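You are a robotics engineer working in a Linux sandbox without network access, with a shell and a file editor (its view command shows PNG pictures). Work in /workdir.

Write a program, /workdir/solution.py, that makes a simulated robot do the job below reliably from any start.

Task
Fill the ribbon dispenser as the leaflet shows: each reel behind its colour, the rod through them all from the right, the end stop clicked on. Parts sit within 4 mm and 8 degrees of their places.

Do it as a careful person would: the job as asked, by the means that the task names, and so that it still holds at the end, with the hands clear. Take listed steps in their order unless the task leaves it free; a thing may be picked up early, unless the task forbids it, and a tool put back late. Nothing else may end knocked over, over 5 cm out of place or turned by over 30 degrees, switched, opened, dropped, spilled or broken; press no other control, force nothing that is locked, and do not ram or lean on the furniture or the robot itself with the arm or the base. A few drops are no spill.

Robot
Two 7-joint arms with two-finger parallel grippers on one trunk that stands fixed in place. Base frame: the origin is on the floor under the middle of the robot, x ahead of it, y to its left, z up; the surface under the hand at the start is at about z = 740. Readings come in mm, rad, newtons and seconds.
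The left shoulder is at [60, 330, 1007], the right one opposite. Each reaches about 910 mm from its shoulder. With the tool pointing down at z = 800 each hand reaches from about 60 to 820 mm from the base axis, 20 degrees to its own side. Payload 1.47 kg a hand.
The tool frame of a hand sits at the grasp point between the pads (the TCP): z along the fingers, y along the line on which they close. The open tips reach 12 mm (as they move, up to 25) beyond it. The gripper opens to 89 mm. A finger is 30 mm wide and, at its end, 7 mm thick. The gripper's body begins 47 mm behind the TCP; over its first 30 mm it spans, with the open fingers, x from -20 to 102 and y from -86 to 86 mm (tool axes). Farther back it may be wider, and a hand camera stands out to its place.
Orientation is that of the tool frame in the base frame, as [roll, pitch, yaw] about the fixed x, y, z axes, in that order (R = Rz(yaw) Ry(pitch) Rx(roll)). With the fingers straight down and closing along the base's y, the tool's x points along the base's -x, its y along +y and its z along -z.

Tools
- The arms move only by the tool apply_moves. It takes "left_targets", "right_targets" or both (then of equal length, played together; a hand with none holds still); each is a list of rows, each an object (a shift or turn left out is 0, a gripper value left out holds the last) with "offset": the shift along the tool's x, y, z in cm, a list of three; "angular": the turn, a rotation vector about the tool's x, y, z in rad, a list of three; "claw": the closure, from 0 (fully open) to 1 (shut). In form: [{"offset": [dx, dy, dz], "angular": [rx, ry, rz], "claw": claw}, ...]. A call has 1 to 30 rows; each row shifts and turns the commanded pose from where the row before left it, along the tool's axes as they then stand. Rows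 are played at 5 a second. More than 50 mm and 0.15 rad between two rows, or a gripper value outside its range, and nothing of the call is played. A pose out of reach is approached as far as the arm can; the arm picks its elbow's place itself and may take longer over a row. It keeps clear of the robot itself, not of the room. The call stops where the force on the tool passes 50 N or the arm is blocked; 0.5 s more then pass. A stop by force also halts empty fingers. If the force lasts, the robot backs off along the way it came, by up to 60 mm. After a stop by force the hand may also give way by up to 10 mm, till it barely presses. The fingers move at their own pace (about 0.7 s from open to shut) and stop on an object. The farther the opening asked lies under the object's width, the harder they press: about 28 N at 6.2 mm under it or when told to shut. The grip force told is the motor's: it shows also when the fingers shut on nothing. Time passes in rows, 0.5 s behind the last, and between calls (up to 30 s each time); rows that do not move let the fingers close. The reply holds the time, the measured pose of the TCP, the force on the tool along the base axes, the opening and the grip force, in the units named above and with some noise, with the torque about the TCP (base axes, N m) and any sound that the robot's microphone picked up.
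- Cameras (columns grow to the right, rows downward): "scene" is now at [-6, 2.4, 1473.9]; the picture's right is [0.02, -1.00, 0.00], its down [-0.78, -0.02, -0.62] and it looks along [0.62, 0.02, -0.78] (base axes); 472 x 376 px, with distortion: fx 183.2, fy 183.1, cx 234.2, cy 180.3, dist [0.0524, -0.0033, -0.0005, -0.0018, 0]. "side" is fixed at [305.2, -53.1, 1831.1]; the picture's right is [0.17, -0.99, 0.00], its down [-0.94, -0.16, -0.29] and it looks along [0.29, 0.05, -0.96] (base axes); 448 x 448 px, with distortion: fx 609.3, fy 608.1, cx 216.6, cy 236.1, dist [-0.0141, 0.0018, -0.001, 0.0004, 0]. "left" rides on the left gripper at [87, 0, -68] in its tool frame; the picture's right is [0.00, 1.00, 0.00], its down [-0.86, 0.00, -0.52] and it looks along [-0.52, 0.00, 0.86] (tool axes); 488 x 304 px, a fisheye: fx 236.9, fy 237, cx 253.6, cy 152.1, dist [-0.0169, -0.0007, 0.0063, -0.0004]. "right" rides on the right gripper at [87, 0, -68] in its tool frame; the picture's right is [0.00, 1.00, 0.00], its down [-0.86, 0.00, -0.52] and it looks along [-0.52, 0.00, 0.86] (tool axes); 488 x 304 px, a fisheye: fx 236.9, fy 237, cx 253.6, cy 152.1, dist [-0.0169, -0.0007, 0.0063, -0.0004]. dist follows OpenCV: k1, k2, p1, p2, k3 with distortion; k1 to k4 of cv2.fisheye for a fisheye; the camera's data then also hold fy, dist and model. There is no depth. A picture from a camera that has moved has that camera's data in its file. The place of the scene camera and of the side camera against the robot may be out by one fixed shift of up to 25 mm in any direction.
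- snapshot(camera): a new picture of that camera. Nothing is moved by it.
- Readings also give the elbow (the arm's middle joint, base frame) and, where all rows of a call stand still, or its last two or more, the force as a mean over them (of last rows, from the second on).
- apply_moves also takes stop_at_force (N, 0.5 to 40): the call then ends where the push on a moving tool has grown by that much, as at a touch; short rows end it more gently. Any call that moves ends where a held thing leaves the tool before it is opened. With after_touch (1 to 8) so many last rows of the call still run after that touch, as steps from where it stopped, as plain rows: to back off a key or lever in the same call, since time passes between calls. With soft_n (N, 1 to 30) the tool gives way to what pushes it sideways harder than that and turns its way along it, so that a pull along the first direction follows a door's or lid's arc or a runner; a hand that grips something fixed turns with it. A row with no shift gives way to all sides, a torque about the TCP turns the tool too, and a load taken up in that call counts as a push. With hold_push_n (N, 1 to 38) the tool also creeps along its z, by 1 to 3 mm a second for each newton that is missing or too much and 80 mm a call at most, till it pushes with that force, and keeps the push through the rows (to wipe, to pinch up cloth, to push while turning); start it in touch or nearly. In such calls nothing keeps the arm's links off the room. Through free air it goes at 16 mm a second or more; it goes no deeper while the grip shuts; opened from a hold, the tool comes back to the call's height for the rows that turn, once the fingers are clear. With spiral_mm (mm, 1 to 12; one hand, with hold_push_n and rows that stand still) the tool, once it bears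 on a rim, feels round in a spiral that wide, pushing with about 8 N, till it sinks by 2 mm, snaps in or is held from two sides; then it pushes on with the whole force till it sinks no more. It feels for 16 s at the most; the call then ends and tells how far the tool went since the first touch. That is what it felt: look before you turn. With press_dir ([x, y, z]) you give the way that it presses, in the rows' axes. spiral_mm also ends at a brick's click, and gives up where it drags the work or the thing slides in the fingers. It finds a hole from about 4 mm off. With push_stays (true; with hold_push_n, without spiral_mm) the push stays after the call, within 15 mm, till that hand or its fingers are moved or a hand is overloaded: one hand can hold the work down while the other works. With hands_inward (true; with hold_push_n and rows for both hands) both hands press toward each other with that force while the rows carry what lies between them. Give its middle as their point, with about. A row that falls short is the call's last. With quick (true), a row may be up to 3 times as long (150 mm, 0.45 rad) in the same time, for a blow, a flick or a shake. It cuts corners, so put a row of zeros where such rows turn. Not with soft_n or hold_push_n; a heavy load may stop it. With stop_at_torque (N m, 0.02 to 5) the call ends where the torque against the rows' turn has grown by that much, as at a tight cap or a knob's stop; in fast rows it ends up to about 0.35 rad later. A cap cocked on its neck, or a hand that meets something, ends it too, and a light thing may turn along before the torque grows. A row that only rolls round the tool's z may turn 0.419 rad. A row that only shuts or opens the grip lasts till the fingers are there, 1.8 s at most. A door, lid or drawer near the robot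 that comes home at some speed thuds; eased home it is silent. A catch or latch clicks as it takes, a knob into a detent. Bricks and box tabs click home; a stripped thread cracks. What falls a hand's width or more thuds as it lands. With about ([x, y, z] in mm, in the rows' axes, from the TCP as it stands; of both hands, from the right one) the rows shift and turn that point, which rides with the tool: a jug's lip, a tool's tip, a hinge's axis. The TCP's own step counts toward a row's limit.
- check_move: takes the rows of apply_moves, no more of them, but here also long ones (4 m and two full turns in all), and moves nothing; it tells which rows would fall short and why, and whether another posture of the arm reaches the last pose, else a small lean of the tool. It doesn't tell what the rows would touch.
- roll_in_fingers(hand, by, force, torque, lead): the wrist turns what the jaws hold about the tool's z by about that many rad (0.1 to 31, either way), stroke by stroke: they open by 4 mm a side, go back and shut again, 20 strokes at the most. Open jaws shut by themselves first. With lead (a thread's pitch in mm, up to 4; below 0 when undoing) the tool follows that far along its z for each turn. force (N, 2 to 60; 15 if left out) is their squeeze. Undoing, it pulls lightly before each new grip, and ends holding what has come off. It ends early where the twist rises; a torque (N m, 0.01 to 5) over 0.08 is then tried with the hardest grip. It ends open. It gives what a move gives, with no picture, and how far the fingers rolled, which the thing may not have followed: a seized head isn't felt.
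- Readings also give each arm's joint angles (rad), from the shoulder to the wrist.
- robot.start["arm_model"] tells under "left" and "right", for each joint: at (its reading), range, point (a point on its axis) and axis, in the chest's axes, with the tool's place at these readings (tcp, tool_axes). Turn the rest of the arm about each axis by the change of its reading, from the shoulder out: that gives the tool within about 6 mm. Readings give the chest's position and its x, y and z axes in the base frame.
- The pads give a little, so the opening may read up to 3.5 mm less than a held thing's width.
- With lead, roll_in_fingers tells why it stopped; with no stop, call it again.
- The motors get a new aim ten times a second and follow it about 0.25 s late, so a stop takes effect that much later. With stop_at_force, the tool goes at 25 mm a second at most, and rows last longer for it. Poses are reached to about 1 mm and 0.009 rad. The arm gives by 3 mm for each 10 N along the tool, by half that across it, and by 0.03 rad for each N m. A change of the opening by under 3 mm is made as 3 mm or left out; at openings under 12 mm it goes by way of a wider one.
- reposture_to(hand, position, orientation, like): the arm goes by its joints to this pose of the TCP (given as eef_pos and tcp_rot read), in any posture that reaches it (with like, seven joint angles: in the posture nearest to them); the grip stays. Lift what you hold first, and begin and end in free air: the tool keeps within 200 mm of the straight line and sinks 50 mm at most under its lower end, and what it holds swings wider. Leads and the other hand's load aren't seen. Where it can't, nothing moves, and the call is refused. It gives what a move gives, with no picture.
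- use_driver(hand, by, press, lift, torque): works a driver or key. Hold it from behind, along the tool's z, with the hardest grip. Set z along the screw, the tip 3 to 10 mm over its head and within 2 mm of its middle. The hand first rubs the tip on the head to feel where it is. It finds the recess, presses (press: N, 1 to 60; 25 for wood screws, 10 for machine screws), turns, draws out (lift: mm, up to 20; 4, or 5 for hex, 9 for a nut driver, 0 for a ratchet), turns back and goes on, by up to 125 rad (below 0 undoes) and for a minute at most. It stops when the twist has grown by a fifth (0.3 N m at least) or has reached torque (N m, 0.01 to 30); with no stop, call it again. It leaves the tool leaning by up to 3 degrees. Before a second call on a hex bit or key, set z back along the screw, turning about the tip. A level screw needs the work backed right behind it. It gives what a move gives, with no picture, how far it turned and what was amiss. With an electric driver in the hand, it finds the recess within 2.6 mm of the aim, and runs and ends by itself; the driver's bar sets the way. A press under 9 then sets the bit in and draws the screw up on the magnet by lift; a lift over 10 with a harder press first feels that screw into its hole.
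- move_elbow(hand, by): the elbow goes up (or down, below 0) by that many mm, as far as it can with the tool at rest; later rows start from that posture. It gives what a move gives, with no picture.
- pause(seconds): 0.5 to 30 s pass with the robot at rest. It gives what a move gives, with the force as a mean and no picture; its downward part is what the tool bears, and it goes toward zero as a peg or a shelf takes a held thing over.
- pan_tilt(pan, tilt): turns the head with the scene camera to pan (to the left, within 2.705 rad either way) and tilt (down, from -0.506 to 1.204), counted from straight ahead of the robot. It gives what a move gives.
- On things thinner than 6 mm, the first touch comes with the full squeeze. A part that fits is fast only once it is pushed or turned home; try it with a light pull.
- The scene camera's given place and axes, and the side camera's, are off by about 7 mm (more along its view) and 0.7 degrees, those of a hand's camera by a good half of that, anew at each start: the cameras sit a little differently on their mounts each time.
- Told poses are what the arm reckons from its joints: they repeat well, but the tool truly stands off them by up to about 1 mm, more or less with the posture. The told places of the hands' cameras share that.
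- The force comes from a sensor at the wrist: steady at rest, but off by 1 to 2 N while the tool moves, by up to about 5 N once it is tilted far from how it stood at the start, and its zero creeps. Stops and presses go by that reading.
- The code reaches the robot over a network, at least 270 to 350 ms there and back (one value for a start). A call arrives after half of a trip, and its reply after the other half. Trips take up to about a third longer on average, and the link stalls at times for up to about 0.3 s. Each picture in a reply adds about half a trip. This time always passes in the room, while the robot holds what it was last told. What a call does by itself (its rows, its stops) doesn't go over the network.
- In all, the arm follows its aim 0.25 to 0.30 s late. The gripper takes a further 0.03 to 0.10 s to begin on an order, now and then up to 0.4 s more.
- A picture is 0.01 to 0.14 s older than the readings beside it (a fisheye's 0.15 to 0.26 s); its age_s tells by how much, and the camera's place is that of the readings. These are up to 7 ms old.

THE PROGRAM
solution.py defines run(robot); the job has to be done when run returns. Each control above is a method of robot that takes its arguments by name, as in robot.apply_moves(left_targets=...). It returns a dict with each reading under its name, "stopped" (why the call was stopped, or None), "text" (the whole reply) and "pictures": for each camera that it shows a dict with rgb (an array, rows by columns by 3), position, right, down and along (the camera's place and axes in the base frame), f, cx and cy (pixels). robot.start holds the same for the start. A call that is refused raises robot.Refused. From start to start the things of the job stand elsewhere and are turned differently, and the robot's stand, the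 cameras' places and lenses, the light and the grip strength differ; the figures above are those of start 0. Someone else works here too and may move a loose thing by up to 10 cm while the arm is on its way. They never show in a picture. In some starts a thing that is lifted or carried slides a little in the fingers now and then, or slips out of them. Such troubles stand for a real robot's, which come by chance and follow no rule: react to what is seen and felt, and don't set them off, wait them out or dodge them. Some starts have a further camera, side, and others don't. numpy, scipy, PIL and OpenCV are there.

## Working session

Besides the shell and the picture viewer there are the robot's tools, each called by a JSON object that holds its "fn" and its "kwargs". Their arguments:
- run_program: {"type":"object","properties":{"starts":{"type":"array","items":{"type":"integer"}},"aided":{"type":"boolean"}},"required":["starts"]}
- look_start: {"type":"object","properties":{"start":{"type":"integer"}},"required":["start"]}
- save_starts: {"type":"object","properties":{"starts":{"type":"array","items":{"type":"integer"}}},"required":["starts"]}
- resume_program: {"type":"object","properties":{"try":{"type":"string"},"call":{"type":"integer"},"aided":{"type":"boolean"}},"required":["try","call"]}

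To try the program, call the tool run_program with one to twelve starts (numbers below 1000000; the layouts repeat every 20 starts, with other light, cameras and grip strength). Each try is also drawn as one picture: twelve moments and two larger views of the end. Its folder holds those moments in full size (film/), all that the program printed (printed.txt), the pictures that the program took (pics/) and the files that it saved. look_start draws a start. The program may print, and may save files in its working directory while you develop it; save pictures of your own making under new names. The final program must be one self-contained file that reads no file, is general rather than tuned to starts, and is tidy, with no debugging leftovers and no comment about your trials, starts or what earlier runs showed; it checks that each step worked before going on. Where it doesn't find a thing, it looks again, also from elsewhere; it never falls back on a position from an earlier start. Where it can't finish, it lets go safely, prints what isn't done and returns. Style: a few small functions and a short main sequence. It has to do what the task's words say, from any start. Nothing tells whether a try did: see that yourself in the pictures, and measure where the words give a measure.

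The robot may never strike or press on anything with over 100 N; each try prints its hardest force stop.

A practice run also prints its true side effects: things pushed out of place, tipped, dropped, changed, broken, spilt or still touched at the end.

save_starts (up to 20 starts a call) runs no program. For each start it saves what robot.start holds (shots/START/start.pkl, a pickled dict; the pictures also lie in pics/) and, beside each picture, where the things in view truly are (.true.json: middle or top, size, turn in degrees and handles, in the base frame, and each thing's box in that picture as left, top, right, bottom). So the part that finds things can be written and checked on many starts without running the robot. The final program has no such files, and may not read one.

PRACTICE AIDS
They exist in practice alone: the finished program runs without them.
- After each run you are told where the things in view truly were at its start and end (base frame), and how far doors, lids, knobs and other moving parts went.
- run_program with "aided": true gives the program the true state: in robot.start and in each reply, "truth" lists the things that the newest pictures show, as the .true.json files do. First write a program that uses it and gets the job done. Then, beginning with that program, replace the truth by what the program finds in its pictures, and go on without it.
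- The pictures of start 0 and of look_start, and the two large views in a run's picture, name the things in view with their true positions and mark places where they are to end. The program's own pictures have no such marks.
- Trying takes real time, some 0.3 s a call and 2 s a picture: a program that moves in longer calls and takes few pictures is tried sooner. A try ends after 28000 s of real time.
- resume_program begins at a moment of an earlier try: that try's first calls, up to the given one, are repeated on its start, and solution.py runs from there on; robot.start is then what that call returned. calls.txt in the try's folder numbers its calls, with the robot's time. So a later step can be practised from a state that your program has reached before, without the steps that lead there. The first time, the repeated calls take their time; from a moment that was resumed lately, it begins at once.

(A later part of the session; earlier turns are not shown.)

{"fn": "run_program", "kwargs": {"starts": [20,21,22,23,24,25,26,27,28,29], "aided": true}}

```text
start 20: the program ran to its end; ended at 28 s after 15 calls; force stops 0; side effects: none; picture: runs/004_start20/film.png
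truly, at the start (base frame, mm): ribbon dispenser middle [623.0, 28.0, 780.0], turned -15.0 degrees; pink satin reel middle [655.0, 303.0, 775.0], turned 58.0 degrees; yellow satin reel middle [626.0, 256.0, 775.0], turned 58.0 degrees; red satin reel middle [597.0, 209.0, 775.0], turned 58.0 degrees; purple satin reel middle [651.0, -145.0, 775.0], turned 86.0 degrees; green satin reel middle [647.0, -200.0, 775.0], turned 86.0 degrees; blue satin reel middle [643.0, -255.0, 775.0], turned 86.0 degrees; dispenser rod middle [418.0, -178.0, 768.0], turned -14.0 degrees; end stop middle [464.0, 134.0, 759.0], turned -178.0 degrees; rod rest middle [419.0, -172.0, 755.0], turned -104.0 degrees; cap rest middle [465.0, 134.0, 746.0], turned -87.0 degrees; reel holder middle [647.0, -200.0, 746.0], turned -94.0 degrees; reel holder middle [626.0, 256.0, 746.0], turned -122.0 degrees
truly, at the end (base frame, mm): ribbon dispenser middle [623.0, 28.0, 780.0], turned -15.0 degrees; pink satin reel middle [655.0, 303.0, 775.0], turned 58.0 degrees; yellow satin reel middle [626.0, 256.0, 775.0], turned 58.0 degrees; red satin reel middle [597.0, 209.0, 775.0], turned 58.0 degrees; purple satin reel middle [651.0, -145.0, 775.0], turned 86.0 degrees; green satin reel middle [647.0, -200.0, 775.0], turned 86.0 degrees; blue satin reel middle [643.0, -255.0, 775.0], turned 86.0 degrees; dispenser rod middle [418.0, -178.0, 768.0], turned -14.0 degrees; end stop middle [464.0, 134.0, 759.0], turned -178.0 degrees; reel holder middle [626.0, 256.0, 746.0], turned -122.0 degrees; rod rest middle [419.0, -172.0, 755.0], turned -104.0 degrees; reel holder middle [647.0, -200.0, 746.0], turned -94.0 degrees; cap rest middle [465.0, 134.0, 746.0], turned -87.0 degrees; tissue paper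 pack middle [595.0, -560.0, 752.0], turned -93.0 degrees; notions box middle [330.0, -622.0, 800.0], turned 180.0 degrees; paper bag pack middle [595.0, 660.0, 755.0], turned -88.0 degrees
   J [-0.131, -0.101, 0.225, 2.098, -0.257, 1.178, 1.772] [82.9, 320.9, 1303.9]
   J [-0.079, -0.099, 0.175, 2.096, -0.264, 1.182, 1.772] [83.1, -323.0, 1304.1]
left go [500. 180. 990.] err [-0.4  0.4  0.4] rot 0.0056 t 13.7 []
   J [0.045, 0.054, 0.407, 1.909, -0.267, 1.307, 2.115] [123.0, 306.0, 1297.1]
left go [500.  20. 990.] err [-0.9 -0.1  0.3] rot 0.0056 t 16.0 []
   J [0.314, 0.4, 0.494, 1.482, -0.367, 1.508, 2.421] [200.9, 258.1, 1259.0]
left go [500. 340. 990.] err [ 1.4 -1.4 -2.2] rot 0.0057 t 19.9 []
   J [-0.098, -0.096, 0.195, 2.098, -0.262, 1.173, 1.768] [84.0, 322.0, 1304.1]
right go [ 500. -180.  990.] err [ 0.3 -0.4 -0.5] rot 0.0021 t 22.1 []
   J [0.096, 0.058, 0.356, 1.906, -0.267, 1.307, 2.108] [124.0, -305.1, 1296.8]
right go [500. -20. 990.] err [ 1.  -0.2  0.9] rot 0.0032 t 24.3 []
   J [0.347, 0.393, 0.447, 1.482, -0.353, 1.499, 2.414] [199.1, -255.9, 1259.9]
right go [ 500. -340.  990.] err [-0.8  0.2 -1.3] rot 0.0039 t 27.3 []
   J [-0.054, -0.101, 0.15, 2.101, -0.262, 1.178, 1.772] [83.0, -322.9, 1303.9]

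start 21: the program ran to its end; ended at 23 s after 15 calls; force stops 0; side effects: none; picture: runs/004_start21/film.png
truly, at the start (base frame, mm): ribbon dispenser middle [629.0, -1.0, 780.0], turned -33.0 degrees; pink satin reel middle [672.0, 296.0, 775.0], turned 54.0 degrees; yellow satin reel middle [640.0, 251.0, 775.0], turned 54.0 degrees; red satin reel middle [609.0, 207.0, 775.0], turned 55.0 degrees; purple satin reel middle [597.0, -179.0, 775.0], turned 126.0 degrees; green satin reel middle [629.0, -223.0, 775.0], turned 126.0 degrees; blue satin reel middle [661.0, -268.0, 775.0], turned 126.0 degrees; dispenser rod middle [477.0, -291.0, 768.0], turned -10.0 degrees; end stop middle [425.0, 84.0, 759.0], turned 179.0 degrees; notions box middle [380.0, 672.0, 800.0], turned 0.0 degrees; paper bag pack middle [645.0, 610.0, 755.0], turned -88.0 degrees; rod rest middle [477.0, -285.0, 755.0], turned -100.0 degrees; cap rest middle [426.0, 84.0, 746.0], turned -90.0 degrees; reel holder middle [629.0, -223.0, 746.0], turned -54.0 degrees
truly, at the end (base frame, mm): ribbon dispenser middle [629.0, -1.0, 780.0], turned -33.0 degrees; pink satin reel middle [672.0, 296.0, 775.0], turned 54.0 degrees; yellow satin reel middle [640.0, 251.0, 775.0], turned 54.0 degrees; red satin reel middle [609.0, 207.0, 775.0], turned 55.0 degrees; purple satin reel middle [597.0, -179.0, 775.0], turned 126.0 degrees; green satin reel middle [629.0, -223.0, 775.0], turned 126.0 degrees; blue satin reel middle [661.0, -268.0, 775.0], turned 126.0 degrees; dispenser rod middle [477.0, -291.0, 768.0], turned -10.0 degrees; end stop middle [425.0, 84.0, 759.0], turned 179.0 degrees; rod rest middle [477.0, -285.0, 755.0], turned -100.0 degrees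; reel holder middle [640.0, 251.0, 746.0], turned -126.0 degrees; reel holder middle [629.0, -223.0, 746.0], turned -54.0 degrees; cap rest middle [426.0, 84.0, 746.0], turned -90.0 degrees; paper bag pack middle [645.0, 610.0, 755.0], turned -88.0 degrees; tissue paper pack middle [645.0, -610.0, 752.0], turned -93.0 degrees; notions box middle [380.0, 672.0, 800.0], turned 0.0 degrees
   J [-0.206, -0.105, 0.3, 2.1, -0.253, 1.176, 1.761] [82.2, 319.0, 1304.0]
   J [-0.195, -0.105, 0.288, 2.098, -0.253, 1.178, 1.768] [82.0, -319.0, 1304.0]
left go [500. 180. 990.] err [-0.2  0.1 -0.1] rot 0.0035 t 9.8 []
   J [-0.024, 0.061, 0.48, 1.906, -0.274, 1.312, 2.114] [125.0, 307.0, 1297.0]
left go [500.  20. 990.] err [0. 0. 0.] rot 0.0035 t 12.0 []
   J [0.267, 0.41, 0.557, 1.482, -0.394, 1.511, 2.438] [205.0, 262.0, 1258.1]
left go [500. 340. 990.] err [-0.1 -0.1 -0.8] rot 0.0095 t 15.1 []
   J [-0.162, -0.106, 0.253, 2.105, -0.25, 1.168, 1.759] [80.8, 320.2, 1304.2]
right go [ 500. -180.  990.] err [-0.4  0.1  0.5] rot 0.0045 t 17.4 []
   J [-0.014, 0.058, 0.469, 1.908, -0.274, 1.311, 2.121] [124.0, -307.1, 1297.2]
right go [500. -20. 990.] err [ 0.1 -0.9  0.6] rot 0.0068 t 19.6 []
   J [0.271, 0.41, 0.548, 1.478, -0.387, 1.517, 2.431] [205.0, -261.1, 1257.9]
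right go [ 500. -340.  990.] err [-0.2  0.9 -0.9] rot 0.0104 t 22.6 []
   J [-0.155, -0.105, 0.246, 2.103, -0.246, 1.169, 1.759] [81.7, -320.1, 1303.9]

start 22: the program ran to its end; ended at 23 s after 15 calls; force stops 0; side effects: none; picture: runs/004_start22/film.png
truly, at the start (base frame, mm): ribbon dispenser middle [641.0, -78.0, 780.0], turned 175.0 degrees; pink satin reel middle [635.0, 295.0, 775.0], turned 119.0 degrees; yellow satin reel middle [662.0, 247.0, 775.0], turned 119.0 degrees; red satin reel middle [689.0, 199.0, 775.0], turned 119.0 degrees; purple satin reel middle [566.0, -228.0, 775.0], turned 60.0 degrees; green satin reel middle [539.0, -276.0, 775.0], turned 60.0 degrees; blue satin reel middle [512.0, -323.0, 775.0], turned 60.0 degrees; dispenser rod middle [409.0, -218.0, 768.0], turned 4.0 degrees; end stop middle [501.0, 106.0, 759.0], turned -146.0 degrees; notions box middle [380.0, 622.0, 800.0], turned 0.0 degrees; rod rest middle [408.0, -213.0, 755.0], turned -86.0 degrees; reel holder middle [539.0, -276.0, 746.0], turned -120.0 degrees; paper bag pack middle [645.0, 560.0, 755.0], turned -88.0 degrees
truly, at the end (base frame, mm): ribbon dispenser middle [641.0, -78.0, 780.0], turned 175.0 degrees; pink satin reel middle [635.0, 295.0, 775.0], turned 119.0 degrees; yellow satin reel middle [662.0, 247.0, 775.0], turned 119.0 degrees; red satin reel middle [689.0, 199.0, 775.0], turned 119.0 degrees; purple satin reel middle [566.0, -228.0, 775.0], turned 60.0 degrees; green satin reel middle [539.0, -276.0, 775.0], turned 60.0 degrees; blue satin reel middle [512.0, -323.0, 775.0], turned 60.0 degrees; dispenser rod middle [409.0, -218.0, 768.0], turned 4.0 degrees; end stop middle [501.0, 106.0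, 759.0], turned -146.0 degrees; reel holder middle [539.0, -276.0, 746.0], turned -120.0 degrees; rod rest middle [408.0, -213.0, 755.0], turned -86.0 degrees; reel holder middle [662.0, 247.0, 746.0], turned -61.0 degrees; cap rest middle [502.0, 106.0, 746.0], turned -55.0 degrees; paper bag pack middle [645.0, 560.0, 755.0], turned -88.0 degrees; notions box middle [380.0, 622.0, 800.0], turned 0.0 degrees; tissue paper pack middle [645.0, -660.0, 752.0], turned -93.0 degrees
   J [-0.227, -0.101, 0.321, 2.093, -0.25, 1.183, 1.759] [83.1, 318.1, 1304.0]
   J [-0.211, -0.103, 0.304, 2.098, -0.251, 1.176, 1.763] [83.0, -319.1, 1304.0]
left go [500. 180. 990.] err [ 0.7 -0.3  0. ] rot 0.005 t 9.6 []
   J [-0.044, 0.065, 0.501, 1.901, -0.276, 1.314, 2.121] [126.1, 308.0, 1296.1]
left go [500.  20. 990.] err [-1.2 -0.1 -0.7] rot 0.0051 t 11.7 []
   J [0.253, 0.41, 0.576, 1.489, -0.401, 1.511, 2.445] [204.9, 263.0, 1257.8]
left go [500. 340. 990.] err [ 0.2  0.1 -0.7] rot 0.005 t 14.7 []
   J [-0.178, -0.101, 0.271, 2.1, -0.253, 1.175, 1.758] [83.0, 320.0, 1303.9]
right go [ 500. -180.  990.] err [-0.3  1.6  0.2] rot 0.0035 t 16.9 []
   J [-0.026, 0.059, 0.485, 1.906, -0.272, 1.311, 2.117] [125.0, -306.8, 1297.2]
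right go [500. -20. 990.] err [ 0.6 -1.5  1.5] rot 0.0005 t 19.1 []
   J [0.26, 0.405, 0.559, 1.485, -0.393, 1.51, 2.436] [204.1, -262.9, 1258.9]
right go [ 500. -340.  990.] err [-0.3  0.9 -1.8] rot 0.0038 t 22.8 []
   J [-0.164, -0.101, 0.258, 2.101, -0.251, 1.175, 1.765] [82.9, -319.8, 1303.8]

start 23: the program ran to its end; ended at 26 s after 15 calls; force stops 0; side effects: none; picture: runs/004_start23/film.png
truly, at the start (base frame, mm): ribbon dispenser middle [500.0, 55.0, 780.0], turned -169.0 degrees; pink satin reel middle [602.0, 319.0, 775.0], turned 110.0 degrees; yellow satin reel middle [621.0, 268.0, 775.0], turned 110.0 degrees; red satin reel middle [641.0, 216.0, 775.0], turned 111.0 degrees; purple satin reel middle [630.0, -125.0, 775.0], turned 98.0 degrees; green satin reel middle [638.0, -179.0, 775.0], turned 98.0 degrees; blue satin reel middle [647.0, -234.0, 775.0], turned 98.0 degrees; dispenser rod middle [441.0, -150.0, 768.0], turned 14.0 degrees; end stop middle [475.0, 195.0, 759.0], turned -149.0 degrees; rod rest middle [439.0, -145.0, 755.0], turned -76.0 degrees; cap rest middle [476.0, 195.0, 746.0], turned -58.0 degrees; reel holder middle [638.0, -179.0, 746.0], turned -82.0 degrees; reel holder middle [621.0, 268.0, 746.0], turned -70.0 degrees
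truly, at the end (base frame, mm): ribbon dispenser middle [500.0, 55.0, 780.0], turned -169.0 degrees; pink satin reel middle [602.0, 319.0, 775.0], turned 110.0 degrees; yellow satin reel middle [621.0, 268.0, 775.0], turned 110.0 degrees; red satin reel middle [641.0, 216.0, 775.0], turned 111.0 degrees; purple satin reel middle [630.0, -125.0, 775.0], turned 98.0 degrees; green satin reel middle [638.0, -179.0, 775.0], turned 98.0 degrees; blue satin reel middle [647.0, -234.0, 775.0], turned 98.0 degrees; dispenser rod middle [441.0, -150.0, 768.0], turned 14.0 degrees; end stop middle [475.0, 195.0, 759.0], turned -149.0 degrees; reel holder middle [621.0, 268.0, 746.0], turned -70.0 degrees; cap rest middle [476.0, 195.0, 746.0], turned -58.0 degrees; rod rest middle [439.0, -145.0, 755.0], turned -76.0 degrees; reel holder middle [638.0, -179.0, 746.0], turned -82.0 degrees; paper bag pack middle [645.0, 610.0, 755.0], turned -88.0 degrees; tissue paper pack middle [645.0, -610.0, 752.0], turned -93.0 degrees; notions box middle [380.0, 672.0, 800.0], turned 0.0 degrees
   J [-0.211, -0.105, 0.3, 2.1, -0.246, 1.176, 1.756] [82.1, 318.9, 1304.1]
   J [-0.166, -0.101, 0.258, 2.098, -0.255, 1.178, 1.763] [83.1, -320.0, 1304.0]
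left go [500. 180. 990.] err [ 1.3 -0.2  0. ] rot 0.0066 t 13.7 []
   J [-0.026, 0.065, 0.483, 1.901, -0.278, 1.314, 2.122] [126.1, 307.0, 1296.1]
left go [500.  20. 990.] err [-1.3 -0.4 -0.2] rot 0.0027 t 15.8 []
   J [0.264, 0.408, 0.56, 1.487, -0.393, 1.51, 2.443] [204.0, 262.0, 1258.0]
left go [500. 340. 990.] err [ 1.8  1.2 -1.1] rot 0.0076 t 18.6 []
   J [-0.166, -0.096, 0.255, 2.093, -0.253, 1.175, 1.754] [84.1, 321.0, 1304.1]
right go [ 500. -180.  990.] err [0.9 0.5 0.4] rot 0.0023 t 20.7 []
   J [0.014, 0.061, 0.442, 1.902, -0.272, 1.311, 2.115] [125.0, -306.9, 1297.0]
right go [500. -20. 990.] err [ 1.6 -0.8  0.3] rot 0.0071 t 22.8 []
   J [0.248, 0.417, 0.578, 1.477, -0.403, 1.517, 2.45] [206.9, -263.1, 1257.0]
right go [ 500. -340.  990.] err [-0.3  0.1 -0.5] rot 0.0105 t 25.6 []
   J [-0.185, -0.105, 0.276, 2.1, -0.248, 1.173, 1.752] [82.0, -320.2, 1303.9]

start 24: the program ran to its end; ended at 24 s after 15 calls; force stops 0; side effects: none; picture: runs/004_start24/film.png
truly, at the start (base frame, mm): ribbon dispenser middle [579.0, 29.0, 780.0], turned 92.0 degrees; pink satin reel middle [719.0, 332.0, 775.0], turned 93.0 degrees; yellow satin reel middle [723.0, 277.0, 775.0], turned 93.0 degrees; red satin reel middle [726.0, 222.0, 775.0], turned 93.0 degrees; purple satin reel middle [661.0, -261.0, 775.0], turned 69.0 degrees; green satin reel middle [641.0, -312.0, 775.0], turned 69.0 degrees; blue satin reel middle [622.0, -363.0, 775.0], turned 69.0 degrees; dispenser rod middle [449.0, -142.0, 768.0], turned -18.0 degrees; end stop middle [518.0, 218.0, 759.0], turned -179.0 degrees; notions box middle [380.0, 672.0, 800.0], turned 0.0 degrees; rod rest middle [450.0, -137.0, 755.0], turned -108.0 degrees; paper bag pack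 middle [645.0, 610.0, 755.0], turned -88.0 degrees; reel holder middle [641.0, -312.0, 746.0], turned -111.0 degrees
truly, at the end (base frame, mm): ribbon dispenser middle [579.0, 29.0, 780.0], turned 92.0 degrees; pink satin reel middle [719.0, 332.0, 775.0], turned 93.0 degrees; yellow satin reel middle [723.0, 277.0, 775.0], turned 93.0 degrees; red satin reel middle [726.0, 222.0, 775.0], turned 93.0 degrees; purple satin reel middle [661.0, -261.0, 775.0], turned 69.0 degrees; green satin reel middle [641.0, -312.0, 775.0], turned 69.0 degrees; blue satin reel middle [622.0, -363.0, 775.0], turned 69.0 degrees; dispenser rod middle [449.0, -142.0, 768.0], turned -18.0 degrees; end stop middle [518.0, 218.0, 759.0], turned -179.0 degrees; cap rest middle [519.0, 218.0, 746.0], turned -89.0 degrees; reel holder middle [641.0, -312.0, 746.0], turned -111.0 degrees; rod rest middle [450.0, -137.0, 755.0], turned -108.0 degrees; reel holder middle [723.0, 277.0, 746.0], turned -87.0 degrees; paper bag pack middle [645.0, 610.0, 755.0], turned -88.0 degrees; tissue paper pack middle [645.0, -610.0, 752.0], turned -93.0 degrees; notions box middle [380.0, -672.0, 800.0], turned 180.0 degrees
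   J [-0.225, -0.105, 0.319, 2.098, -0.253, 1.18, 1.763] [82.0, 318.0, 1303.8]
   J [-0.201, -0.101, 0.293, 2.094, -0.253, 1.182, 1.766] [82.9, -319.1, 1304.1]
left go [500. 180. 990.] err [-0.9 -0.4 -0.2] rot 0.0036 t 9.6 []
   J [-0.042, 0.059, 0.501, 1.908, -0.276, 1.311, 2.117] [124.0, 308.1, 1297.1]
left go [500.  20. 990.] err [-0.3  1.2  1.2] rot 0.009 t 12.5 []
   J [0.244, 0.403, 0.576, 1.491, -0.391, 1.504, 2.435] [204.0, 265.2, 1259.1]
left go [500. 340. 990.] err [ 0.3 -1.3  1.8] rot 0.005 t 16.2 []
   J [-0.178, -0.103, 0.274, 2.093, -0.257, 1.182, 1.765] [83.0, 320.0, 1304.0]
right go [ 500. -180.  990.] err [-0.5  0.2 -0.1] rot 0.0023 t 18.4 []
   J [-0.017, 0.059, 0.475, 1.908, -0.272, 1.311, 2.117] [123.9, -307.0, 1297.1]
right go [500. -20. 990.] err [0.2 1.  0.9] rot 0.0061 t 20.8 []
   J [0.267, 0.407, 0.553, 1.484, -0.387, 1.508, 2.436] [204.0, -262.0, 1258.0]
right go [ 500. -340.  990.] err [-0.6 -1.  -0.1] rot 0.0021 t 23.8 []
   J [-0.157, -0.103, 0.25, 2.098, -0.255, 1.182, 1.761] [81.9, -320.0, 1304.1]

start 25: the program ran to its end; ended at 27 s after 15 calls; force stops 0; side effects: none; picture: runs/004_start25/film.png
truly, at the start (base frame, mm): ribbon dispenser middle [605.0, 75.0, 780.0], turned -38.0 degrees; pink satin reel middle [641.0, 348.0, 775.0], turned 82.0 degrees; yellow satin reel middle [633.0, 294.0, 775.0], turned 82.0 degrees; red satin reel middle [626.0, 240.0, 775.0], turned 82.0 degrees; purple satin reel middle [607.0, -80.0, 775.0], turned 82.0 degrees; green satin reel middle [600.0, -135.0, 775.0], turned 82.0 degrees; blue satin reel middle [593.0, -189.0, 775.0], turned 83.0 degrees; dispenser rod middle [392.0, -156.0, 768.0], turned 26.0 degrees; end stop middle [427.0, 265.0, 759.0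], turned 149.0 degrees; rod rest middle [389.0, -151.0, 755.0], turned -64.0 degrees; reel holder middle [600.0, -135.0, 746.0], turned -98.0 degrees; cap rest middle [427.0, 264.0, 746.0], turned -120.0 degrees; reel holder middle [633.0, 294.0, 746.0], turned -98.0 degrees
truly, at the end (base frame, mm): ribbon dispenser middle [605.0, 75.0, 780.0], turned -38.0 degrees; pink satin reel middle [641.0, 348.0, 775.0], turned 82.0 degrees; yellow satin reel middle [633.0, 294.0, 775.0], turned 82.0 degrees; red satin reel middle [626.0, 240.0, 775.0], turned 82.0 degrees; purple satin reel middle [607.0, -80.0, 775.0], turned 82.0 degrees; green satin reel middle [600.0, -135.0, 775.0], turned 82.0 degrees; blue satin reel middle [593.0, -189.0, 775.0], turned 83.0 degrees; dispenser rod middle [392.0, -156.0, 768.0], turned 26.0 degrees; end stop middle [427.0, 265.0, 759.0], turned 149.0 degrees; cap rest middle [427.0, 264.0, 746.0], turned -120.0 degrees; reel holder middle [633.0, 294.0, 746.0], turned -98.0 degrees; rod rest middle [389.0, -151.0, 755.0], turned -64.0 degrees; reel holder middle [600.0, -135.0, 746.0], turned -98.0 degrees; tissue paper pack middle [595.0, -560.0, 752.0], turned -93.0 degrees; notions box middle [330.0, -622.0, 800.0], turned 180.0 degrees; paper bag pack middle [595.0, 660.0, 755.0], turned -88.0 degrees
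   J [-0.183, -0.098, 0.276, 2.093, -0.253, 1.182, 1.761] [84.0, 320.0, 1303.9]
   J [-0.178, -0.096, 0.274, 2.091, -0.257, 1.183, 1.763] [84.1, -319.9, 1303.1]
left go [500. 180. 990.] err [ 0.   0.2 -0.7] rot 0.002 t 13.8 []
   J [-0.002, 0.061, 0.457, 1.906, -0.272, 1.311, 2.114] [125.0, 307.0, 1297.0]
left go [500.  20. 990.] err [ 0.6 -0.6  1.1] rot 0.002 t 15.8 []
   J [0.25, 0.419, 0.581, 1.473, -0.405, 1.52, 2.445] [207.0, 262.9, 1257.1]
left go [500. 340. 990.] err [-0.2 -0.3 -1.4] rot 0.0063 t 19.5 []
   J [-0.185, -0.106, 0.278, 2.105, -0.253, 1.168, 1.765] [80.9, 318.9, 1303.9]
right go [ 500. -180.  990.] err [0.5 0.3 0.3] rot 0.0041 t 21.5 []
   J [0.0, 0.059, 0.456, 1.906, -0.274, 1.309, 2.117] [124.0, -307.1, 1296.9]
right go [500. -20. 990.] err [0.1 0.4 1.3] rot 0.0075 t 23.8 []
   J [0.236, 0.41, 0.592, 1.485, -0.4, 1.51, 2.449] [205.9, -265.0, 1257.9]
right go [ 500. -340.  990.] err [ 0.  -0.6  0.1] rot 0.005 t 26.7 []
   J [-0.195, -0.098, 0.286, 2.091, -0.25, 1.185, 1.759] [84.1, -320.0, 1303.9]

start 26: the program ran to its end; ended at 24 s after 15 calls; force stops 0; side effects: none; picture: runs/004_start26/film.png
truly, at the start (base frame, mm): ribbon dispenser middle [484.0, -43.0, 780.0], turned 66.0 degrees; pink satin reel middle [566.0, 236.0, 775.0], turned 87.0 degrees; yellow satin reel middle [563.0, 181.0, 775.0], turned 87.0 degrees; red satin reel middle [561.0, 126.0, 775.0], turned 87.0 degrees; purple satin reel middle [531.0, -316.0, 775.0], turned 90.0 degrees; green satin reel middle [531.0, -371.0, 775.0], turned 90.0 degrees; blue satin reel middle [531.0, -426.0, 775.0], turned 90.0 degrees; dispenser rod middle [425.0, -339.0, 768.0], turned 6.0 degrees; end stop middle [461.0, 156.0, 759.0], turned -146.0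 degrees; cap rest middle [461.0, 156.0, 746.0], turned -55.0 degrees; rod rest middle [423.0, -333.0, 755.0], turned -84.0 degrees; reel holder middle [531.0, -371.0, 746.0], turned -90.0 degrees; reel holder middle [563.0, 181.0, 746.0], turned -93.0 degrees
truly, at the end (base frame, mm): ribbon dispenser middle [484.0, -43.0, 780.0], turned 66.0 degrees; pink satin reel middle [566.0, 236.0, 775.0], turned 87.0 degrees; yellow satin reel middle [563.0, 181.0, 775.0], turned 87.0 degrees; red satin reel middle [561.0, 126.0, 775.0], turned 87.0 degrees; purple satin reel middle [531.0, -316.0, 775.0], turned 90.0 degrees; green satin reel middle [531.0, -371.0, 775.0], turned 90.0 degrees; blue satin reel middle [531.0, -426.0, 775.0], turned 90.0 degrees; dispenser rod middle [425.0, -339.0, 768.0], turned 6.0 degrees; end stop middle [461.0, 156.0, 759.0], turned -146.0 degrees; reel holder middle [531.0, -371.0, 746.0], turned -90.0 degrees; rod rest middle [423.0, -333.0, 755.0], turned -84.0 degrees; reel holder middle [563.0, 181.0, 746.0], turned -93.0 degrees; cap rest middle [461.0, 156.0, 746.0], turned -55.0 degrees; paper bag pack middle [595.0, 560.0, 755.0], turned -88.0 degrees; notions box middle [330.0, 622.0, 800.0], turned 0.0 degrees; tissue paper pack middle [595.0, -660.0, 752.0], turned -93.0 degrees
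   J [-0.175, -0.098, 0.267, 2.093, -0.253, 1.182, 1.763] [84.1, 319.9, 1304.0]
   J [-0.208, -0.099, 0.3, 2.094, -0.251, 1.178, 1.761] [83.9, -319.1, 1304.1]
left go [500. 180. 990.] err [ 0.6 -0.6  0.1] rot 0.0024 t 10.2 []
   J [0.007, 0.063, 0.45, 1.901, -0.272, 1.312, 2.115] [126.1, 307.0, 1296.0]
left go [500.  20. 990.] err [0.7 0.9 0.6] rot 0.0057 t 12.3 []
   J [0.243, 0.412, 0.585, 1.485, -0.407, 1.51, 2.45] [205.9, 264.0, 1258.0]
left go [500. 340. 990.] err [-1.  -0.4 -0.8] rot 0.0045 t 15.4 []
   J [-0.187, -0.101, 0.279, 2.098, -0.248, 1.18, 1.759] [83.2, 320.0, 1304.0]
right go [ 500. -180.  990.] err [ 0.   0.2 -0.9] rot 0.0043 t 17.6 []
   J [-0.028, 0.059, 0.483, 1.909, -0.274, 1.307, 2.114] [124.0, -306.8, 1297.1]
right go [500. -20. 990.] err [-0.4 -0.5  0.4] rot 0.0074 t 19.8 []
   J [0.262, 0.408, 0.56, 1.484, -0.394, 1.511, 2.445] [204.9, -261.9, 1258.0]
right go [ 500. -340.  990.] err [ 2.  -0.4 -0.2] rot 0.0076 t 22.9 []
   J [-0.164, -0.094, 0.257, 2.089, -0.253, 1.18, 1.756] [85.0, -320.7, 1303.1]

start 27: the program ran to its end; ended at 28 s after 15 calls; force stops 0; side effects: none; picture: runs/004_start27/film.png
truly, at the start (base frame, mm): ribbon dispenser middle [633.0, -4.0, 780.0], turned -103.0 degrees; pink satin reel middle [696.0, 341.0, 775.0], turned 108.0 degrees; yellow satin reel middle [713.0, 289.0, 775.0], turned 109.0 degrees; red satin reel middle [731.0, 237.0, 775.0], turned 109.0 degrees; purple satin reel middle [708.0, -182.0, 775.0], turned 102.0 degrees; green satin reel middle [719.0, -236.0, 775.0], turned 102.0 degrees; blue satin reel middle [731.0, -290.0, 775.0], turned 102.0 degrees; dispenser rod middle [589.0, -310.0, 768.0], turned 7.0 degrees; end stop middle [513.0, 138.0, 759.0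], turned 161.0 degrees; cap rest middle [514.0, 138.0, 746.0], turned -108.0 degrees; rod rest middle [587.0, -304.0, 755.0], turned -83.0 degrees
truly, at the end (base frame, mm): ribbon dispenser middle [633.0, -4.0, 780.0], turned -103.0 degrees; pink satin reel middle [696.0, 341.0, 775.0], turned 108.0 degrees; yellow satin reel middle [713.0, 289.0, 775.0], turned 109.0 degrees; red satin reel middle [731.0, 237.0, 775.0], turned 109.0 degrees; purple satin reel middle [708.0, -182.0, 775.0], turned 102.0 degrees; green satin reel middle [719.0, -236.0, 775.0], turned 102.0 degrees; blue satin reel middle [731.0, -290.0, 775.0], turned 102.0 degrees; dispenser rod middle [589.0, -310.0, 768.0], turned 7.0 degrees; end stop middle [513.0, 138.0, 759.0], turned 161.0 degrees; rod rest middle [587.0, -304.0, 755.0], turned -83.0 degrees; cap rest middle [514.0, 138.0, 746.0], turned -108.0 degrees; reel holder middle [713.0, 289.0, 746.0], turned -71.0 degrees; reel holder middle [719.0, -236.0, 746.0], turned -78.0 degrees; notions box middle [430.0, 672.0, 800.0], turned 0.0 degrees; notions box middle [430.0, -672.0, 800.0], turned 180.0 degrees; paper bag pack middle [695.0, 610.0, 755.0], turned -88.0 degrees
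   J [-0.133, -0.099, 0.229, 2.096, -0.258, 1.182, 1.768] [83.0, 321.0, 1303.9]
   J [-0.11, -0.098, 0.208, 2.094, -0.262, 1.183, 1.773] [83.9, -321.9, 1303.8]
left go [500. 180. 990.] err [ 0.2  0.  -0.4] rot 0.0026 t 14.1 []
   J [0.045, 0.059, 0.408, 1.906, -0.269, 1.309, 2.114] [124.9, 306.0, 1297.0]
left go [500.  20. 990.] err [-0.5 -0.7 -0.3] rot 0.0033 t 16.3 []
   J [0.258, 0.412, 0.567, 1.482, -0.398, 1.513, 2.445] [206.1, 262.1, 1258.0]
left go [500. 340. 990.] err [ 1.7  0.1 -0.7] rot 0.0107 t 19.3 []
   J [-0.173, -0.099, 0.264, 2.098, -0.251, 1.169, 1.756] [83.1, 320.0, 1303.8]
right go [ 500. -180.  990.] err [-0.4  0.2  0.3] rot 0.0026 t 21.6 []
   J [0.066, 0.056, 0.389, 1.908, -0.267, 1.309, 2.112] [122.8, -306.0, 1297.0]
right go [500. -20. 990.] err [0.1 0.1 0.5] rot 0.0026 t 23.8 []
   J [0.255, 0.412, 0.572, 1.482, -0.401, 1.515, 2.447] [206.0, -263.0, 1258.1]
right go [ 500. -340.  990.] err [ 0.7 -0.4 -1.4] rot 0.006 t 26.9 []
   J [-0.178, -0.098, 0.269, 2.096, -0.25, 1.176, 1.756] [84.1, -320.0, 1303.9]

start 28: the program ran to its end; ended at 28 s after 15 calls; force stops 0; side effects: none; picture: runs/004_start28/film.png
truly, at the start (base frame, mm): ribbon dispenser middle [522.0, 72.0, 780.0], turned -112.0 degrees; pink satin reel middle [549.0, 335.0, 775.0], turned 102.0 degrees; yellow satin reel middle [561.0, 281.0, 775.0], turned 102.0 degrees; red satin reel middle [572.0, 228.0, 775.0], turned 102.0 degrees; purple satin reel middle [674.0, -203.0, 775.0], turned 54.0 degrees; green satin reel middle [642.0, -247.0, 775.0], turned 54.0 degrees; blue satin reel middle [610.0, -292.0, 775.0], turned 54.0 degrees; dispenser rod middle [473.0, -162.0, 768.0], turned 20.0 degrees; end stop middle [357.0, 133.0, 759.0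], turned -178.0 degrees; cap rest middle [357.0, 133.0, 746.0], turned -87.0 degrees; rod rest middle [470.0, -157.0, 755.0], turned -70.0 degrees; reel holder middle [561.0, 281.0, 746.0], turned -78.0 degrees; leaflet middle [738.0, 185.0, 873.0], turned -88.0 degrees; reel holder middle [642.0, -247.0, 746.0], turned -126.0 degrees
truly, at the end (base frame, mm): ribbon dispenser middle [522.0, 72.0, 780.0], turned -112.0 degrees; pink satin reel middle [549.0, 335.0, 775.0], turned 102.0 degrees; yellow satin reel middle [561.0, 281.0, 775.0], turned 102.0 degrees; red satin reel middle [572.0, 228.0, 775.0], turned 102.0 degrees; purple satin reel middle [674.0, -203.0, 775.0], turned 54.0 degrees; green satin reel middle [642.0, -247.0, 775.0], turned 54.0 degrees; blue satin reel middle [610.0, -292.0, 775.0], turned 54.0 degrees; dispenser rod middle [473.0, -162.0, 768.0], turned 20.0 degrees; end stop middle [357.0, 133.0, 759.0], turned -178.0 degrees; reel holder middle [561.0, 281.0, 746.0], turned -78.0 degrees; reel holder middle [642.0, -247.0, 746.0], turned -126.0 degrees; rod rest middle [470.0, -157.0, 755.0], turned -70.0 degrees; leaflet middle [738.0, 185.0, 873.0], turned -88.0 degrees; tissue paper pack middle [595.0, -560.0, 752.0], turned -93.0 degrees; cap rest middle [357.0, 133.0, 746.0], turned -87.0 degrees; notions box middle [330.0, -622.0, 800.0], turned 180.0 degrees
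   J [-0.197, -0.105, 0.288, 2.1, -0.25, 1.175, 1.759] [81.9, 318.9, 1304.2]
   J [-0.209, -0.101, 0.302, 2.096, -0.25, 1.176, 1.763] [83.0, -318.9, 1304.1]
left go [500. 180. 990.] err [ 1.4 -0.3  0.2] rot 0.0092 t 14.1 []
   J [-0.014, 0.065, 0.471, 1.902, -0.274, 1.311, 2.124] [126.0, 306.9, 1296.0]
left go [500.  20. 990.] err [-1.4  0.  -0.5] rot 0.0082 t 16.4 []
   J [0.271, 0.407, 0.55, 1.485, -0.387, 1.511, 2.431] [203.9, 262.1, 1258.0]
left go [500. 340. 990.] err [-0.4  0.2  0.1] rot 0.0052 t 19.5 []
   J [-0.154, -0.105, 0.246, 2.1, -0.251, 1.175, 1.763] [81.9, 320.0, 1304.0]
right go [ 500. -180.  990.] err [-0.1  0.5  0.2] rot 0.0025 t 21.9 []
   J [-0.026, 0.059, 0.482, 1.906, -0.274, 1.311, 2.117] [125.0, -307.0, 1297.0]
right go [500. -20. 990.] err [-0.2 -0.8  0.4] rot 0.0028 t 24.2 []
   J [0.262, 0.407, 0.559, 1.485, -0.394, 1.51, 2.442] [203.9, -261.9, 1258.8]
right go [ 500. -340.  990.] err [ 0.4 -0.1 -1.8] rot 0.0062 t 27.4 []
   J [-0.164, -0.098, 0.255, 2.098, -0.251, 1.176, 1.761] [84.0, -320.9, 1304.2]

start 29: the program ran to its end; ended at 24 s after 15 calls; force stops 0; side effects: none; picture: runs/004_start29/film.png
truly, at the start (base frame, mm): ribbon dispenser middle [525.0, 52.0, 780.0], turned -179.0 degrees; pink satin reel middle [607.0, 302.0, 775.0], turned 116.0 degrees; yellow satin reel middle [631.0, 252.0, 775.0], turned 116.0 degrees; red satin reel middle [655.0, 203.0, 775.0], turned 116.0 degrees; purple satin reel middle [698.0, -236.0, 775.0], turned 123.0 degrees; green satin reel middle [728.0, -282.0, 775.0], turned 123.0 degrees; blue satin reel middle [758.0, -328.0, 775.0], turned 123.0 degrees; dispenser rod middle [522.0, -225.0, 768.0], turned 27.0 degrees; end stop middle [407.0, 183.0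, 759.0], turned 161.0 degrees; notions box middle [380.0, -672.0, 800.0], turned 180.0 degrees; cap rest middle [407.0, 183.0, 746.0], turned -108.0 degrees; tissue paper pack middle [645.0, -610.0, 752.0], turned -93.0 degrees; reel holder middle [631.0, 252.0, 746.0], turned -64.0 degrees
truly, at the end (base frame, mm): ribbon dispenser middle [525.0, 52.0, 780.0], turned -179.0 degrees; pink satin reel middle [607.0, 302.0, 775.0], turned 116.0 degrees; yellow satin reel middle [631.0, 252.0, 775.0], turned 116.0 degrees; red satin reel middle [655.0, 203.0, 775.0], turned 116.0 degrees; purple satin reel middle [698.0, -236.0, 775.0], turned 123.0 degrees; green satin reel middle [728.0, -282.0, 775.0], turned 123.0 degrees; blue satin reel middle [758.0, -328.0, 775.0], turned 123.0 degrees; dispenser rod middle [522.0, -225.0, 768.0], turned 27.0 degrees; end stop middle [407.0, 183.0, 759.0], turned 161.0 degrees; rod rest middle [519.0, -220.0, 755.0], turned -63.0 degrees; reel holder middle [631.0, 252.0, 746.0], turned -64.0 degrees; cap rest middle [407.0, 183.0, 746.0], turned -108.0 degrees; reel holder middle [728.0, -282.0, 746.0], turned -57.0 degrees; paper bag pack middle [645.0, 610.0, 755.0], turned -88.0 degrees; tissue paper pack middle [645.0, -610.0, 752.0], turned -93.0 degrees; notions box middle [380.0, -672.0, 800.0], turned 180.0 degrees
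   J [-0.072, -0.098, 0.168, 2.096, -0.265, 1.183, 1.775] [83.1, 322.9, 1303.8]
   J [-0.225, -0.099, 0.318, 2.093, -0.246, 1.182, 1.756] [84.1, -319.0, 1304.0]
left go [500. 180. 990.] err [ 0.2 -0.5 -0.4] rot 0.0027 t 9.9 []
   J [0.103, 0.059, 0.351, 1.906, -0.265, 1.309, 2.112] [123.9, 305.0, 1297.1]
left go [500.  20. 990.] err [-0.7  0.   0.2] rot 0.004 t 12.1 []
   J [0.351, 0.387, 0.443, 1.491, -0.349, 1.496, 2.409] [196.8, 256.0, 1259.7]
left go [500. 340. 990.] err [-0.4 -0.2  0.3] rot 0.0062 t 15.9 []
   J [-0.047, -0.101, 0.145, 2.096, -0.265, 1.182, 1.77] [83.2, 323.1, 1303.9]
right go [ 500. -180.  990.] err [ 0.4  0.1 -0.5] rot 0.0056 t 18.2 []
   J [-0.042, 0.065, 0.499, 1.902, -0.279, 1.316, 2.119] [125.9, -308.1, 1296.0]
right go [500. -20. 990.] err [-0.1  0.9  0.2] rot 0.0071 t 20.6 []
   J [0.251, 0.408, 0.576, 1.491, -0.401, 1.504, 2.447] [205.0, -263.1, 1259.0]
right go [ 500. -340.  990.] err [-1.9 -1.1  0.2] rot 0.0091 t 23.6 []
   J [-0.178, -0.105, 0.267, 2.098, -0.246, 1.183, 1.761] [82.1, -320.0, 1304.0]
```

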